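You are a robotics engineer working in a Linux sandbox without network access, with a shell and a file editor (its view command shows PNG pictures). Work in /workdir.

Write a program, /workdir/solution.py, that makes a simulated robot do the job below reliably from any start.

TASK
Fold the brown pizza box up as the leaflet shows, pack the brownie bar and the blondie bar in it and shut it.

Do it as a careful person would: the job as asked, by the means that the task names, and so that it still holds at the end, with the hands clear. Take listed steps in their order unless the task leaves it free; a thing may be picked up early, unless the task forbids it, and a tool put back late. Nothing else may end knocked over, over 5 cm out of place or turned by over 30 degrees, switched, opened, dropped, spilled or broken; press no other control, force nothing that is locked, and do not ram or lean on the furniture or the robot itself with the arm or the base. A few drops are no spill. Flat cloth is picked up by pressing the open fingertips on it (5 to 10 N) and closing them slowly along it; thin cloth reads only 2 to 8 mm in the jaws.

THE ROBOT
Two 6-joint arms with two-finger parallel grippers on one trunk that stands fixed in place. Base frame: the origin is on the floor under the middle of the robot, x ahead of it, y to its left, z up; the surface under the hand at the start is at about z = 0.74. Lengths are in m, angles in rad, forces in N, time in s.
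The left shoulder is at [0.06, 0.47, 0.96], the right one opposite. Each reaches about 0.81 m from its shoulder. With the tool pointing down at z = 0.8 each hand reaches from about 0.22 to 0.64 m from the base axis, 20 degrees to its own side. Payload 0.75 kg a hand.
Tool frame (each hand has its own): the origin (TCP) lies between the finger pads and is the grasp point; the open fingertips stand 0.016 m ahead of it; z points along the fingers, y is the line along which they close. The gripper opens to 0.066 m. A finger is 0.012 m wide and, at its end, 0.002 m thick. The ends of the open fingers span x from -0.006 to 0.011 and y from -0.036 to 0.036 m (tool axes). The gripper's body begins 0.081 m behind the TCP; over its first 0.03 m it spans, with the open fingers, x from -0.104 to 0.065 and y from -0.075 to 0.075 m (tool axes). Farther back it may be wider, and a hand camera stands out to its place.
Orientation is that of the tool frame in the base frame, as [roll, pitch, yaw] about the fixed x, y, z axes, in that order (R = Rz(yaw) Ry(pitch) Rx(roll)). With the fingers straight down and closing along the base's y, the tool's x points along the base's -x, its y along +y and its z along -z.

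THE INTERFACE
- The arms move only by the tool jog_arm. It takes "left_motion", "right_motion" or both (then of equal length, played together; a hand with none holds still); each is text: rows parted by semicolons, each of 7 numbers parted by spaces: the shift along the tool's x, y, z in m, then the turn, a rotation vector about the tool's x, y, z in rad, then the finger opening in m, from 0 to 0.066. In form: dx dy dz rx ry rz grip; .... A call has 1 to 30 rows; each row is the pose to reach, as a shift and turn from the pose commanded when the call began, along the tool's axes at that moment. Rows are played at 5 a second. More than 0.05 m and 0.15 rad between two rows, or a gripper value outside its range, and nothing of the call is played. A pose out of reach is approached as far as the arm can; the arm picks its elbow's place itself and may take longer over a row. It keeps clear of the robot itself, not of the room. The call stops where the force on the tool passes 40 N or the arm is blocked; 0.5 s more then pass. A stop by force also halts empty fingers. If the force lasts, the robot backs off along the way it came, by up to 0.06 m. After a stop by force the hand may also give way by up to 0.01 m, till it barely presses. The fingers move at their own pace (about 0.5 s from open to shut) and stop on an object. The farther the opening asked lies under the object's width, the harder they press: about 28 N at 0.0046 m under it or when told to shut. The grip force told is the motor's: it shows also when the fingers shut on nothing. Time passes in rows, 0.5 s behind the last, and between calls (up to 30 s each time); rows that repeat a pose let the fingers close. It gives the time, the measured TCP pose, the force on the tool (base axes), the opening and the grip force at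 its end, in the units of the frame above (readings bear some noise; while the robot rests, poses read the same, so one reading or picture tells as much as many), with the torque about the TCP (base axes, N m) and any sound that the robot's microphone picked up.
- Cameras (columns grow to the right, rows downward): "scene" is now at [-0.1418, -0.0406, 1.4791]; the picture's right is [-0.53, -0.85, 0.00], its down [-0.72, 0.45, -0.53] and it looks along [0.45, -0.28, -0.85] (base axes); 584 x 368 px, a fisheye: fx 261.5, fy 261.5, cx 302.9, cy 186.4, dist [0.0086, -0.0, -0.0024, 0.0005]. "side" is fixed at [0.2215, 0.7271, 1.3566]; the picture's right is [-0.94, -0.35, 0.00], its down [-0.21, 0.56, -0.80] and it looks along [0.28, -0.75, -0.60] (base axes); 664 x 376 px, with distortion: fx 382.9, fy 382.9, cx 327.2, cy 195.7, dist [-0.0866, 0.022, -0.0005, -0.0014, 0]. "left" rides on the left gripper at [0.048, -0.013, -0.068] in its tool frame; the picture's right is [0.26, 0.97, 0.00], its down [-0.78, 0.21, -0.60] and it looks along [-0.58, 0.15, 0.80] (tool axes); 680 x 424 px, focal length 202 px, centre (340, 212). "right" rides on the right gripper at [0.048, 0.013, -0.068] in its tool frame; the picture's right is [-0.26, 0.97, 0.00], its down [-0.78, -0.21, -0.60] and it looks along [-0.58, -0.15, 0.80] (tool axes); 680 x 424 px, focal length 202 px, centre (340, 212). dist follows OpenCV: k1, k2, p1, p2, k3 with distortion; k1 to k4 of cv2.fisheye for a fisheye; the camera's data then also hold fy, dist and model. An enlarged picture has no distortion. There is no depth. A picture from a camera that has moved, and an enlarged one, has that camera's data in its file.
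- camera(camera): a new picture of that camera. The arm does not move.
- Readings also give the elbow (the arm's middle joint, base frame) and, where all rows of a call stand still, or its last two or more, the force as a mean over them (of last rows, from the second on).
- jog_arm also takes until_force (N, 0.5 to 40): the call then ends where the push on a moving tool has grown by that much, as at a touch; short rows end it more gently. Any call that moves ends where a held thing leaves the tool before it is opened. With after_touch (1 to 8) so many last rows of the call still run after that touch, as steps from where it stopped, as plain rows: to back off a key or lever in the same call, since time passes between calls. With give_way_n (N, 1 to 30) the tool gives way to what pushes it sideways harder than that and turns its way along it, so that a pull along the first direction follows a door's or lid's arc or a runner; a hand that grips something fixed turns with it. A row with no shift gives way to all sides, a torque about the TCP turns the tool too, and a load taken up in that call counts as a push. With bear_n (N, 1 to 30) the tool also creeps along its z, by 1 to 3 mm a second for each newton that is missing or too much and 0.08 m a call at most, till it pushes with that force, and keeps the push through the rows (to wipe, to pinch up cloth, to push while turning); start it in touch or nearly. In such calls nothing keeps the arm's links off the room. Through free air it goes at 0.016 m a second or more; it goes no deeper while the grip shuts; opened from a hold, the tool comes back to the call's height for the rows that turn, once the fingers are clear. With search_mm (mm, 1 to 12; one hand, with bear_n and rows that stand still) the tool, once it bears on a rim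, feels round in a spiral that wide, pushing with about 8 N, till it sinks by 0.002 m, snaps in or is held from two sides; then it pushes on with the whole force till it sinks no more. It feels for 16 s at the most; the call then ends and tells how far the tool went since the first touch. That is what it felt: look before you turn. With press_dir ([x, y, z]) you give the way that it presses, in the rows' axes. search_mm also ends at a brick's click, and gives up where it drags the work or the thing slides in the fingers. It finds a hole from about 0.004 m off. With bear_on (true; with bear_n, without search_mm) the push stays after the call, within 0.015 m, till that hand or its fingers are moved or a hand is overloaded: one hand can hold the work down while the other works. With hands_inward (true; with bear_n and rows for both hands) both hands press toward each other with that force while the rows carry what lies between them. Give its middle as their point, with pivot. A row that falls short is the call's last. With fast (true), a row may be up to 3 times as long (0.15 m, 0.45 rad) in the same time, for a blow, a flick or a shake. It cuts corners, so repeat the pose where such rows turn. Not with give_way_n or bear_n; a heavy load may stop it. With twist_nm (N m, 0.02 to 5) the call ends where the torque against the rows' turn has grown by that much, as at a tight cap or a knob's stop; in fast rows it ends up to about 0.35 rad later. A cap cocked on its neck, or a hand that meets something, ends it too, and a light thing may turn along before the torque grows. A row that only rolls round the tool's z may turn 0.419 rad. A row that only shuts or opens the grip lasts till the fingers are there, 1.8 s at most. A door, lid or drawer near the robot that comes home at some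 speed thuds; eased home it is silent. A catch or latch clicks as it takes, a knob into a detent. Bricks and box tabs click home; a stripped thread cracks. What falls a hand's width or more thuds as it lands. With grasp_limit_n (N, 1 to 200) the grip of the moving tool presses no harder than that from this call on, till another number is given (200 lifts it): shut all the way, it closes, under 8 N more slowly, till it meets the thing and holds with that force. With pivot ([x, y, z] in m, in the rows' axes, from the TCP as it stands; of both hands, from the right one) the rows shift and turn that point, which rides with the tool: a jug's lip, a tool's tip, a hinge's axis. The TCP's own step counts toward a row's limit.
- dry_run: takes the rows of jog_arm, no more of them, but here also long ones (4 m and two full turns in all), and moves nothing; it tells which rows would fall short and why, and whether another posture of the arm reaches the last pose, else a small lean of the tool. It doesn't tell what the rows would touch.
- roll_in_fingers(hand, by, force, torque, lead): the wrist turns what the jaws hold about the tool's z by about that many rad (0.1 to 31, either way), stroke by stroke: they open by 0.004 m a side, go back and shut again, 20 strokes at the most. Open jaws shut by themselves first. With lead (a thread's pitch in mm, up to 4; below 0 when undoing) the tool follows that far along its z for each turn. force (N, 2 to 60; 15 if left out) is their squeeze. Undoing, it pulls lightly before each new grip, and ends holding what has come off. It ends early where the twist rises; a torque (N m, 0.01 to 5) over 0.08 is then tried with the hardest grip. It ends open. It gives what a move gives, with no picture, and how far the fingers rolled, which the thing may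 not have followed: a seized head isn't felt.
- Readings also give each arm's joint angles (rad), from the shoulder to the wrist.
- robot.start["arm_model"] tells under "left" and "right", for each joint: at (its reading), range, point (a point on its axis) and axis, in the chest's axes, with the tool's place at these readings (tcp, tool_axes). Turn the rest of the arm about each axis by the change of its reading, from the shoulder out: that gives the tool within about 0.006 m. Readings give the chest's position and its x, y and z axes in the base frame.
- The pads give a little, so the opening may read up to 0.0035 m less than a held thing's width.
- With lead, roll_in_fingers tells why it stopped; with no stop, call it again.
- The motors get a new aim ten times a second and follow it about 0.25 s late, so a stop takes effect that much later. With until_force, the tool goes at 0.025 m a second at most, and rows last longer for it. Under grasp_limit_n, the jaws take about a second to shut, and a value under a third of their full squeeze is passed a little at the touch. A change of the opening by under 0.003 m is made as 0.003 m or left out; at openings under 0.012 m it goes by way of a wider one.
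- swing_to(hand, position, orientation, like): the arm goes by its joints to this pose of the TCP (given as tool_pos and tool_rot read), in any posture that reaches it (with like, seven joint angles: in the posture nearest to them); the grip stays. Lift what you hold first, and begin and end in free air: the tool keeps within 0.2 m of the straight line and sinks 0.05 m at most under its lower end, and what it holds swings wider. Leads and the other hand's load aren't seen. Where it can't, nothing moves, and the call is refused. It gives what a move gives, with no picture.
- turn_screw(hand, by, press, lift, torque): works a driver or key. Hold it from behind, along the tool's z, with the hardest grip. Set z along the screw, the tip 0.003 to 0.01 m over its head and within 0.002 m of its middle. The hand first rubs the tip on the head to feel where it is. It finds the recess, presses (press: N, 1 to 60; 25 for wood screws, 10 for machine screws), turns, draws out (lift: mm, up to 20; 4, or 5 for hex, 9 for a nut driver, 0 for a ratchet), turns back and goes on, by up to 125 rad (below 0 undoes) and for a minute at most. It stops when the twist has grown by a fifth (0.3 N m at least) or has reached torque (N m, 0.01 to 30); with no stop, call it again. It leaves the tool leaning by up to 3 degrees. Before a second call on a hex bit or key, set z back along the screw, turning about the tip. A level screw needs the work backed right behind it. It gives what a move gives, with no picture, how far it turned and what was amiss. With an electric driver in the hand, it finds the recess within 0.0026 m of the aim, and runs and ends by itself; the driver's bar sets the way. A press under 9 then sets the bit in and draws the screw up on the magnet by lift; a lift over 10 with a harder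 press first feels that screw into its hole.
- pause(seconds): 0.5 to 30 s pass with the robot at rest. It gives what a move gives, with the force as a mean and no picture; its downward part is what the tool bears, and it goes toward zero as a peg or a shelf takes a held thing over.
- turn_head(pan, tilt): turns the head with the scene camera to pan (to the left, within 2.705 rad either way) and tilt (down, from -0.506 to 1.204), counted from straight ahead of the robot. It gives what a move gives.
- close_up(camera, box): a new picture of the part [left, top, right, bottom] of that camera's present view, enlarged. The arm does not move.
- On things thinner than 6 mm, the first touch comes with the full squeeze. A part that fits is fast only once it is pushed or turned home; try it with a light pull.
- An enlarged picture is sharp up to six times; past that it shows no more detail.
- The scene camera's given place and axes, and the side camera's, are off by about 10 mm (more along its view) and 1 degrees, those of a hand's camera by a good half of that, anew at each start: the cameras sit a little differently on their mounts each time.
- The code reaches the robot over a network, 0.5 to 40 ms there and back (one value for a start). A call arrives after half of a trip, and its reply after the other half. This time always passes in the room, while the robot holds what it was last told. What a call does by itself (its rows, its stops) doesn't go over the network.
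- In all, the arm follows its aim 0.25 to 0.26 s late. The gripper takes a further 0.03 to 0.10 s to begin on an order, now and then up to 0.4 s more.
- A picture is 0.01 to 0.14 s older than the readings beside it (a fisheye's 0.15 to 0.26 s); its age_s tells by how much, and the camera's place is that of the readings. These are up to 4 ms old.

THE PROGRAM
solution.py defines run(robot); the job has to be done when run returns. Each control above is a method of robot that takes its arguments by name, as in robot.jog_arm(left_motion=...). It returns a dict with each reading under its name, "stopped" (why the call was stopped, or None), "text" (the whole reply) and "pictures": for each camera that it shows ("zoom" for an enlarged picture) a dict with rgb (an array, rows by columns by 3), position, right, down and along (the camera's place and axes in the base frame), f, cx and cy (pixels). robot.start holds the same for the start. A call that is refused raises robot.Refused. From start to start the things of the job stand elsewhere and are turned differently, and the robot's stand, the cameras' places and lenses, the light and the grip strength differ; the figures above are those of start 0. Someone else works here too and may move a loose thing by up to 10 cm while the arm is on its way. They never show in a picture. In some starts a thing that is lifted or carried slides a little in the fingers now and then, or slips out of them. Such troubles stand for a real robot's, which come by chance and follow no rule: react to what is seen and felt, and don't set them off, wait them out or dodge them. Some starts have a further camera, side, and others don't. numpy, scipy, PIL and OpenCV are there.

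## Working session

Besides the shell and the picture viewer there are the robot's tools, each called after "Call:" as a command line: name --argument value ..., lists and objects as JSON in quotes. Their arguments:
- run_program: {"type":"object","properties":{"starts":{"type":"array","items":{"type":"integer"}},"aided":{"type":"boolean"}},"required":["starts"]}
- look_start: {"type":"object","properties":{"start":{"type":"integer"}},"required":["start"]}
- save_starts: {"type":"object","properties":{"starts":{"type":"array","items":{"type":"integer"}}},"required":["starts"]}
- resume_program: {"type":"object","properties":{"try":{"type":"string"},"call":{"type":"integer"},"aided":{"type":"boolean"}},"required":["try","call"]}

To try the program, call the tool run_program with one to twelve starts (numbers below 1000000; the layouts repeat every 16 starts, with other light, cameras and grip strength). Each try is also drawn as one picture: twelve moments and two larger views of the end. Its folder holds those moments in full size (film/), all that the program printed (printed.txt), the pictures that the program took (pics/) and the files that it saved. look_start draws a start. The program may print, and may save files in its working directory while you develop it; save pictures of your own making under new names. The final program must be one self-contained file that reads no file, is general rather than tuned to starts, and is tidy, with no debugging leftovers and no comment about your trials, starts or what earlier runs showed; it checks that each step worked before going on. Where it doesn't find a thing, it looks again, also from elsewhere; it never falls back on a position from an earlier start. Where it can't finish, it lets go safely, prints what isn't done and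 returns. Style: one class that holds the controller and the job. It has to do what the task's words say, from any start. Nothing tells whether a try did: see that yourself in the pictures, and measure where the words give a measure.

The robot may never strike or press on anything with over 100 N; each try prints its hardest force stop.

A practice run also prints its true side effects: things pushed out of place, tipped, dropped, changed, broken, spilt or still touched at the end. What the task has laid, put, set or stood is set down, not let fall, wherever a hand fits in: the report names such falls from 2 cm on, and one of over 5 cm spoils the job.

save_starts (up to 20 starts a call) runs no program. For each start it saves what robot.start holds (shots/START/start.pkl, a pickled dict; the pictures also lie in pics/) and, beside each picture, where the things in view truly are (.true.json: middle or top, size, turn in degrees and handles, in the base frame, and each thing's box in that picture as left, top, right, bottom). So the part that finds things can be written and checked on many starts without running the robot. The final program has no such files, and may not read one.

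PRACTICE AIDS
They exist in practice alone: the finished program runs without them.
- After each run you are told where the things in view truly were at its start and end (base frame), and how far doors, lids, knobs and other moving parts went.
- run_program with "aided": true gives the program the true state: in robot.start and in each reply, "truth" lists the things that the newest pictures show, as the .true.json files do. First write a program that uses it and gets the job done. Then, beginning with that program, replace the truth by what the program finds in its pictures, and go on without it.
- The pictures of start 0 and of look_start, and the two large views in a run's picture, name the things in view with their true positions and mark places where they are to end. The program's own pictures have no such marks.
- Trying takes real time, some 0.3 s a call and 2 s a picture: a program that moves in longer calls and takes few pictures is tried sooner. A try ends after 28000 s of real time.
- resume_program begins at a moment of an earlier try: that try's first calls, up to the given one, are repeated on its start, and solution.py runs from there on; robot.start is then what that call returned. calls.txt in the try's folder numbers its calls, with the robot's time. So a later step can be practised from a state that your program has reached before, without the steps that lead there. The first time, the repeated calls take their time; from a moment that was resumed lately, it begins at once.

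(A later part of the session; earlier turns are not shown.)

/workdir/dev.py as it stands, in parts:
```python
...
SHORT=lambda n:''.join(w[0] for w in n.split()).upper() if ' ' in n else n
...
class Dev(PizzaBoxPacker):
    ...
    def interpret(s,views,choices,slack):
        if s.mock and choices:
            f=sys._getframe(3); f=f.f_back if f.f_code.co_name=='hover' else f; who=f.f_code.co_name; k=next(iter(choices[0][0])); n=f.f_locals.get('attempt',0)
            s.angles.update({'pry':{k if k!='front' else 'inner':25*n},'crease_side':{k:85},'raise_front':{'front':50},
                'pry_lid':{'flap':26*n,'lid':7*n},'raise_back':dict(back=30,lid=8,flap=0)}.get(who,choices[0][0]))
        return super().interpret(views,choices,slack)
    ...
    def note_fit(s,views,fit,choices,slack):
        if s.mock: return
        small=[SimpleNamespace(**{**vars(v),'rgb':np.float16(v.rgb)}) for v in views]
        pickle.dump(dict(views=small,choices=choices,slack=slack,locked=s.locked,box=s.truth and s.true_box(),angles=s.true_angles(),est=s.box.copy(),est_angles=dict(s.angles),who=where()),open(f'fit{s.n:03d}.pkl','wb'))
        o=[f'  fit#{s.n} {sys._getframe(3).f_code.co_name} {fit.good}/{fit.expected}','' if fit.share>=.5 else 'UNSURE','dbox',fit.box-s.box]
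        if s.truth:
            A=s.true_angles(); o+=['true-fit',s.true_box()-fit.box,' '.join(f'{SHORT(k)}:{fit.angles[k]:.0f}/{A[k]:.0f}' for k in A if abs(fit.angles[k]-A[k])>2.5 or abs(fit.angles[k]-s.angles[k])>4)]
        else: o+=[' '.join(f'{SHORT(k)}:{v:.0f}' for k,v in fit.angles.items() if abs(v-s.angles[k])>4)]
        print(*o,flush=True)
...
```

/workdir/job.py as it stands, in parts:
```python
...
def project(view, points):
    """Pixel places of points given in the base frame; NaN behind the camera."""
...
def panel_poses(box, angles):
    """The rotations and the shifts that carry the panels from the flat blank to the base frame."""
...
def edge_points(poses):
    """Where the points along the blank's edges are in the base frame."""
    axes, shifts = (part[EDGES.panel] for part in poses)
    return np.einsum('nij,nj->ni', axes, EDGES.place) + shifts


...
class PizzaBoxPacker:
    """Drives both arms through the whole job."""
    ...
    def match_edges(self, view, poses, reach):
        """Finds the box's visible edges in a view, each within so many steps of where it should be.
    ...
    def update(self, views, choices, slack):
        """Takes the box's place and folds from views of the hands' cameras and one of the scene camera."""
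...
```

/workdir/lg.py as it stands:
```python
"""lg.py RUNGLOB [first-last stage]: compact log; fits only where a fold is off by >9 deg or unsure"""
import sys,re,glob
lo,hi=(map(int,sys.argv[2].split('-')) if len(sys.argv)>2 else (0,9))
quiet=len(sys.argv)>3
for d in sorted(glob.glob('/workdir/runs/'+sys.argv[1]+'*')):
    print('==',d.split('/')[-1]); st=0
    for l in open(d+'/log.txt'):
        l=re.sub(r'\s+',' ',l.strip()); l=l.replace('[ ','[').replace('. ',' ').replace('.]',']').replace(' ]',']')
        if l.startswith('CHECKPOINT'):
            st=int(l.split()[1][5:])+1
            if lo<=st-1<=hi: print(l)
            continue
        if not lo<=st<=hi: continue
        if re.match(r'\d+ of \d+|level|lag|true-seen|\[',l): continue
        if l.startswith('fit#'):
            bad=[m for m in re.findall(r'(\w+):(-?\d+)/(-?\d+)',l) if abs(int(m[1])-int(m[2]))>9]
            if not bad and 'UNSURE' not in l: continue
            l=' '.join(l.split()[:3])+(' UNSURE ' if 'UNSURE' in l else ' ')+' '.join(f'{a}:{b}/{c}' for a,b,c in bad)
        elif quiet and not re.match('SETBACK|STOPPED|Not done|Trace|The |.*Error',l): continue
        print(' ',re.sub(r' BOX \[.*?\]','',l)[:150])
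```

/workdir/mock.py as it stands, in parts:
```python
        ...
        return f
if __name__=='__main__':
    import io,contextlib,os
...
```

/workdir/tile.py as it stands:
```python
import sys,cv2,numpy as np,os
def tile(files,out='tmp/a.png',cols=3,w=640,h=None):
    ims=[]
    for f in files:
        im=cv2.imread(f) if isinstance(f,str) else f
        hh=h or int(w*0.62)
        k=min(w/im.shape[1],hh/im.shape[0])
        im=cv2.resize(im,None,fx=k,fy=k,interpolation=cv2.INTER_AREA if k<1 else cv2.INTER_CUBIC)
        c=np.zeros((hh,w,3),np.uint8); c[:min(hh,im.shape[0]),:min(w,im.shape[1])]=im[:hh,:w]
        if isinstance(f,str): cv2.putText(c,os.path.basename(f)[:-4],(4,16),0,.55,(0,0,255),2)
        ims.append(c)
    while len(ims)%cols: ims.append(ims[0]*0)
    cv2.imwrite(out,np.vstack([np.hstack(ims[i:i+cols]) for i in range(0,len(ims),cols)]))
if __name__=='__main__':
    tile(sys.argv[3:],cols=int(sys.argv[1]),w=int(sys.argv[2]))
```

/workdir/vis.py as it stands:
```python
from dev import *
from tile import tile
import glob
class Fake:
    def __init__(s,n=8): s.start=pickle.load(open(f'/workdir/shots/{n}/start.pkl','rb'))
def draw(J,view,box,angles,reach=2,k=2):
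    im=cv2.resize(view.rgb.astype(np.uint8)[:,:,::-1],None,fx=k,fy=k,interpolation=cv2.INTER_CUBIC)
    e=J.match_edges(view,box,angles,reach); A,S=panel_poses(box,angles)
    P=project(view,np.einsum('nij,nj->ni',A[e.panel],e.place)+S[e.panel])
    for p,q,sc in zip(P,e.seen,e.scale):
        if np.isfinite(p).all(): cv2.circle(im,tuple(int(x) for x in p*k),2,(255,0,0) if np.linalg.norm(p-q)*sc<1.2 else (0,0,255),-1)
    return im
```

```bash
cd /workdir && python3 lg.py 050_start10 5-5; grep -A12 "STOPPED" runs/050_start14/log.txt | cut -c1-200; sed -n '240,245p' runs/050_start10/calls.txt; for s in 1 2 3 5 7 9 10 14; do grep -h "^roll\|^pinch \|^pressed [0-9]\|^held\|^back" runs/050_start$s/log.txt | grep -v backed | sed 's/BOX \[[^]]*\]//; s/[FN]S=[0-9]*//g; s/NFE=[0-9]*//' | tr -s ' ' | tr '\n' ';'; echo; done
```

```text
== 050_start10
  hold 21 [-1 -4 23] [-1.6 -23.1 1.1]
  caught err [0.2 8.7 0.7]
  up err [-4.7 -3.4 -5.4]
  caught err [0.4 -0.5 0.8]
  up err [-6.2 -3.4 -4.2] flap=6
  caught err [1.4 -1 0.8]
  up err [-3.5 -2.5 -5.2] back=14 lid=27 flap=43
  STOPPED 243 raise_back/raise_lid stopped in row 13 (right hand): the force on the tool passed its limit at 40 N (the readin
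  SETBACK stopped in row 13 (right hand): the force on the tool passed its limit at 40 N (the readings are from after the stop); the commanded pose is n
  box 0.94 [418 -44 9] flap=27
  hold 21 [-0 0 21] [-2.6 -21.2 0.9]
  pinched [-1.4 335.8 35.3] flap=41
  held [-3.4 67.8 250.6] back=90 lid=8 flap=-18 NBE=90 TILT 1
CHECKPOINT stage5 call 273 t 580.7 cpu 32
STOPPED 322 raise_back/raise_lid stopped in row 13 (right hand): the force on the tool passed its limit at 40 N (the readin
SETBACK stopped in row 13 (right hand): the force on the tool passed its limit at 40 N (the readings are from after the stop); the commanded pose is now the measured one top=83 back=-0 lid=6 flap=43 B
box 0.76 [414.  -40.    9.8] flap=26 BOX [  2.5 -16.3  -0.1]
  fit#339 find_anew 1036/1107  dbox [ 3.1  0.  -0.1] true-fit [-3.1 -2.  -0. ] top:88/83 inner:92/96
hold 21 [ 3. -0. 23.] [ -0.5 -20.9   3. ]  BOX [-3.1 -2.  -0. ]
  fit#344 hover 526/553  dbox [-3.7  3.7  0.1] true-fit [ 0.6 -5.8 -0.1] top:88/83 inner:92/96 flap:31/26
pinched [  0.  336.6  38. ] flap=41 BOX [ 1.8 -6.  -0.1]
held [  0.3  69.8 248.9] back=90 lid=9 flap=-18 FBE=90 NBE=90 BOX [-2.2 -3.   0.5]
  fit#352 raise_back 714/767  dbox [-1.3  1.   0.6] true-fit [-0.9 -3.9 -0.1] top:88/83 inner:92/96 back:27/28 flap:4/3
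CHECKPOINT stage5 call 352 t 710.1 cpu 36
  fit#355 hover 524/575  dbox [-0.1 -1.7  0. ] true-fit [-0.7 -3.3 -0.1] top:88/83 inner:92/96
peak err [-2.5 -1.8 -0.5] back=28 lid=6 FBE=88 NBE=87 NW=100 BOX [-0.1 -3.3 -0.1]
  fit#360 pinch_fold 531/567  dbox [-0.6 -0.6 -0.2] true-fit [ 0.5 -2.7  0.1] top:88/83 inner:92/96 lid:3/6 flap:-5/-4 NW:52/52
240 506.8 s camera
241 506.9 s close_up
242 511.2 s jog_arm
243 514.2 s jog_arm
244 517.3 s jog_arm
245 518.1 s jog_arm
roll 45 err [-1.2 10.5 12.6] front=85 top=11 inner=78 FFE=92 ;back front=49 top=2 inner=40 FFE=80 ;roll 36 err [-4.3 11.2 6. ] front=88 top=9 inner=108 FFE=89 ;pinch 5.0 [ 54.2 -92.2 26.2] front=90 top=53 inner=126 ;pressed 6.3 [-54.4 -86.9 54.1] top=90 inner=90 ;held [ -5.3 66.5 247.1] back=90 lid=9 flap=-18 FBE=90 ;
roll 45 err [ 0.7 10.2 13.4] front=86 top=14 inner=73 FFE=98 ;back front=50 top=4 inner=37 FFE=80 ;roll 37 err [-1.9 10. 7.8] front=88 top=10 inner=107 FFE=89 ;pinch 5.0 [ 56.6 -92.3 28.1] front=90 top=54 inner=126 ;pressed 6.3 [-55.6 -91.4 56.9] top=91 inner=90 back=-2 TILT 1;held [ -2.1 71.6 249.3] back=90 flap=-18 FBE=90 NBE=90 ;
roll 46 err [-0.4 8.3 9.3] front=82 top=19 inner=69 FFE=91 ;back front=49 top=8 inner=34 FFE=80 ;roll 36 err [-1.9 11.4 8.5] front=84 top=16 inner=92 FFE=89 ;pinch 4.9 [ 55. -90. 25.8] front=90 top=54 inner=126 ;pressed 6.2 [-54.4 -90.2 56.1] top=90 inner=90 ;held [ -3.4 68. 249.7] back=90 lid=8 flap=-18 FBE=90 NBE=90 TILT 1;
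roll 45 err [ 1.4 7.3 11.7] front=83 top=15 inner=74 FFE=91 ;back front=49 top=4 inner=37 FFE=80 ;roll 36 err [-0.7 7.5 6.7] front=85 top=13 inner=102 FFE=89 ;pinch 5.0 [ 55.2 -94. 22.4] front=90 top=53 inner=126 ;pressed 6.5 [-55.3 -87.7 56.1] top=93 inner=87 ;held [ -1. 68. 251.3] back=90 lid=9 flap=-18 FBE=90 NBE=90 ;
roll 46 err [-2.9 8.9 10.2] front=83 top=12 inner=80 FFE=88 ;back front=48 top=2 inner=41 FFE=80 ;roll 37 err [-4. 9.5 8.1] front=85 top=9 inner=103 FFE=89 ;pinch 4.9 [ 53. -93.2 28. ] front=90 top=53 inner=126 ;pressed 6.2 [-54.8 -87.6 56.9] top=89 inner=91 ;held [ -2.1 69.8 249.9] back=90 flap=-18 TILT 1;
roll 46 err [-1.7 11. 10.4] front=82 top=12 inner=79 FFE=88 ;back front=49 top=2 inner=40 FFE=80 ;roll 37 err [-3.7 11. 5.9] front=86 top=10 inner=104 FFE=89 ;pinch 4.9 [ 56.6 -92.1 33.8] front=90 top=51 inner=128 ;pressed 6.2 [-55.8 -86.6 53.7] top=91 inner=90 ;held [ -3. 69.4 248. ] back=90 flap=-18 NBE=90 TILT 1;
roll 46 err [-0.4 9.4 10.2] front=85 top=12 inner=74 FFE=94 ;back front=49 top=2 inner=37 FFE=80 ;roll 36 err [-2.1 9.5 7.2] front=86 top=9 inner=101 FFE=89 ;pinch 5.9 [ 56.6 -93.5 28.1] front=90 top=52 inner=126 ;pressed 6.6 [-54.7 -88.7 56.4] top=91 inner=89 ;held [ -3.4 67.8 250.6] back=90 lid=8 flap=-18 NBE=90 TILT 1;
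roll 46 err [ 0.4 8.9 10.2] front=82 top=14 inner=77 FFE=88 ;back front=49 top=4 inner=39 FFE=80 ;roll 36 err [-1.5 10.5 8.2] front=87 top=12 inner=99 FFE=89 ;pinch 5.3 [ 58.1 -92.2 35.6] front=90 top=52 inner=127 ;pressed 6.4 [-55.4 -89.8 54.7] top=90 inner=91 ;held [ 0.3 69.8 248.9] back=90 lid=9 flap=-18 FBE=90 NBE=90 ;
```

```bash
cd /workdir && cat > fv.py <<'EOF'
"""fv.py RUN:n ... : views of a fit dump with overlay (blue good edges); T=1 starts from the truth"""
from vis import *
def load(f):
    d=pickle.load(open(f,'rb'))
    for v in d['views']: v.rgb=np.float32(v.rgb)
    return d
def setup(d):
    J=PizzaBoxPacker(Fake(0)); J.box=d['est']; J.angles=dict(d['est_angles']); J.locked=d['locked']; return J
def overlay(J,v,box,angles,k=1.5):
    im=cv2.resize(np.uint8(np.clip(v.rgb*220,0,255))[:,:,::-1],None,fx=k,fy=k,interpolation=cv2.INTER_CUBIC)
    poses=panel_poses(box,angles); e=J.match_edges(v,poses,2)
    for p in project(v,edge_points(poses)):
        if np.isfinite(p).all() and abs(p).max()<3000: cv2.circle(im,tuple(int(x) for x in p*k),1,(0,0,255),-1)
    for p,m in zip(project(v,e.points),e.misses):
        if abs(m)<1.2: cv2.circle(im,tuple(int(x) for x in p*k),2,(255,0,0),-1)
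    return im
if __name__=='__main__':
    ims=[]
    for a in sys.argv[1:]:
        r,n=a.split(':'); d=load(f'runs/{r}/fit{int(n):03d}.pkl'); J=setup(d); A=d['angles']
        if os.environ.get('T'): J.angles.update(A); d['choices']=()
        f=J.interpret(d['views'],d['choices'],d['slack'])
        print(a,f.good,f.expected,round(f.cover),round(f.score),d['box']-f.box,' '.join(f'{SHORT(k)}:{f.angles[k]:.0f}/{A[k]:.0f}' for k in A if abs(f.angles[k]-A[k])>3))
        ims+=[overlay(J,v,f.box,f.angles) for v in f.views]
    tile(ims,cols=2,w=900,h=540)
EOF
T=1 python3 fv.py 050_start7:209 050_start1:301; python3 fv.py 050_start7:209 050_start1:301
```

```text
050_start7:209 690 712 2256 1498 [-2.1 -4.  -0.3] 
050_start1:301 580 618 1797 1201 [ 6.9 -2.4 -0.5] NW:95/91
050_start7:209 695 728 2254 1494 [-2.2 -4.1 -0.3] NBE:73/86
050_start1:301 325 590 1621 870 [ 9.3 -8.4 -0.3] top:88/83 inner:92/96 back:26/16 lid:9/5 flap:58/63 FBE:92/88 NW:96/91
```

View /workdir/tmp/a.png

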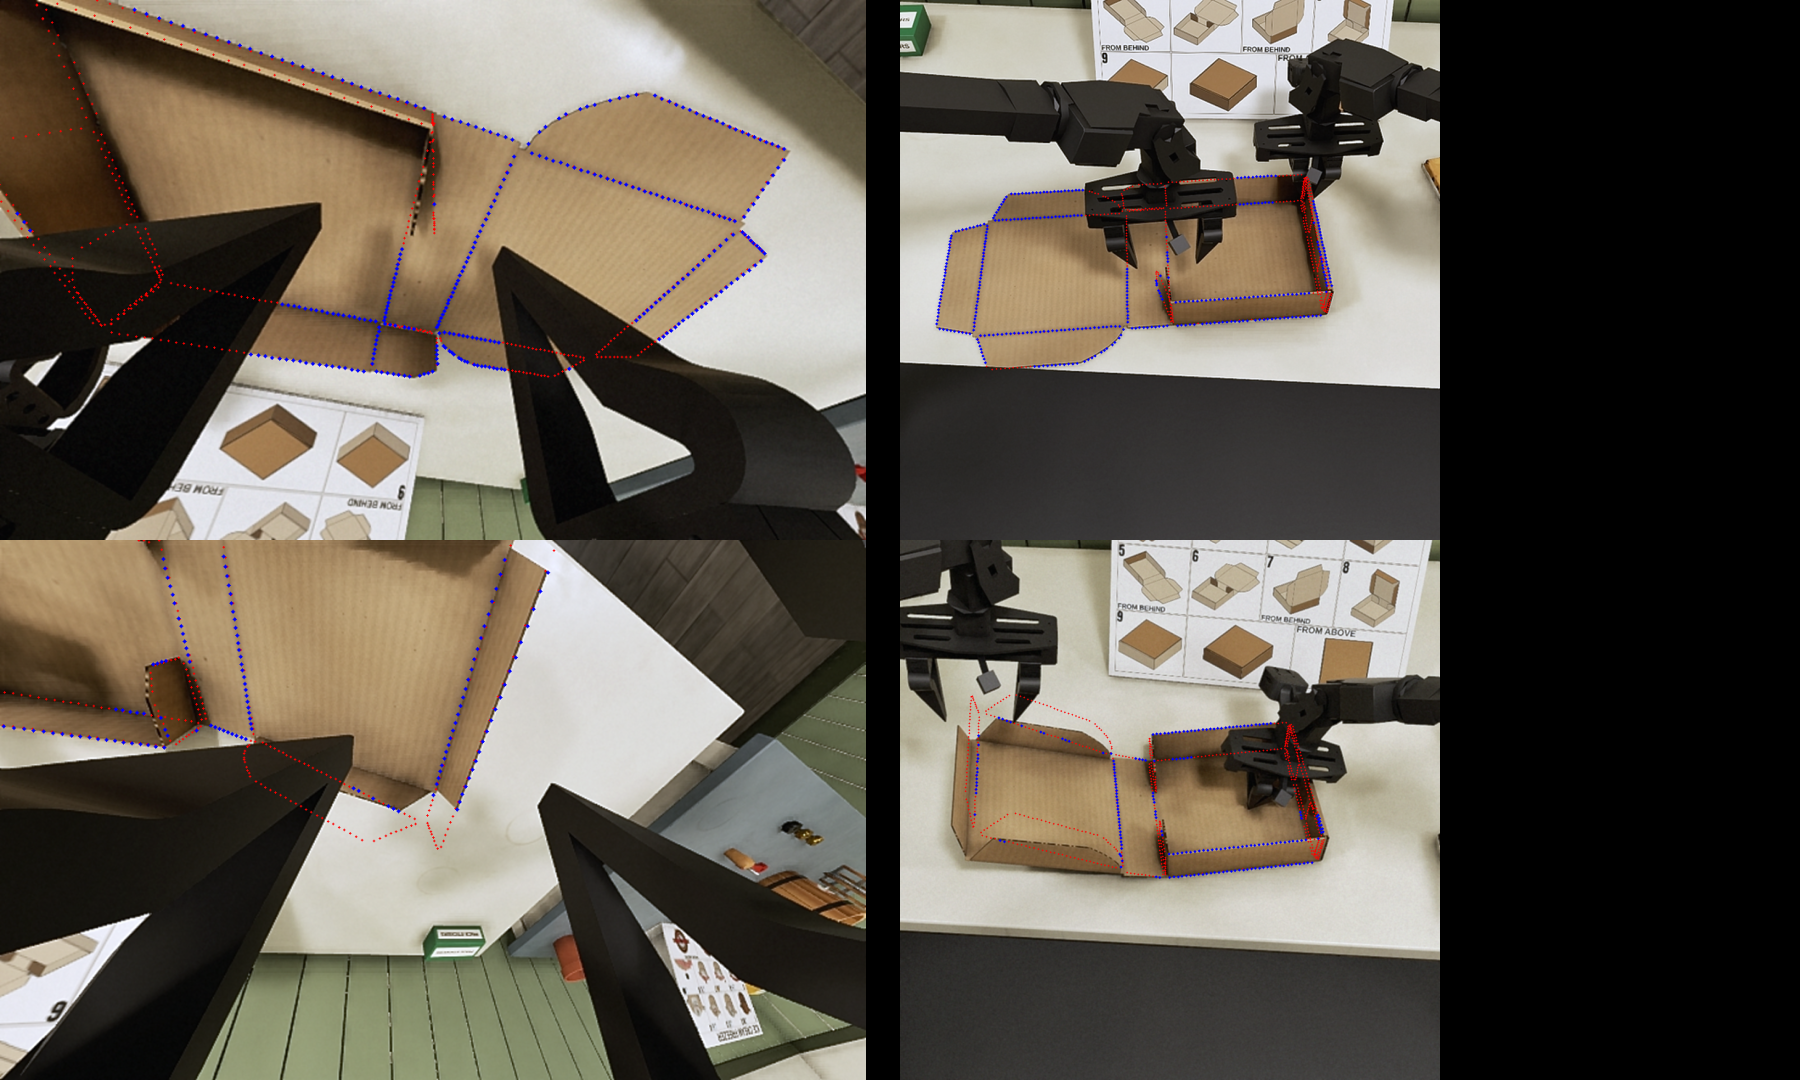

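```bash
cd /workdir && ls && wc -l job.py dev.py
```

```text
__pycache__
dev.py
e.py
edit1.py
edit2.py
edit3.py
ev.py
evs.py
fing.py
flat0.py
fv.py
geo.py
job.py
job_v1.py
job_v2.py
job_v3.py
job_v4.py
kin0.py
lg.py
lib0.py
lib1.py
mk.sh
mock.py
mont.py
pics
raw.py
runs
shots
show.py
solution.py
srch.py
start0
t1.py
t10.py
t11.py
t12.py
t13.py
t14.py
t15.py
t16.py
t17.py
t18.py
t19.py
t2.py
t20.py
t21.py
t22.py
t3.py
t4.py
t5.py
t6.py
t7.py
t8.py
t9.py
tile.py
tmp
top.py
vis.py
 1612 job.py
  129 dev.py
 1741 total
```

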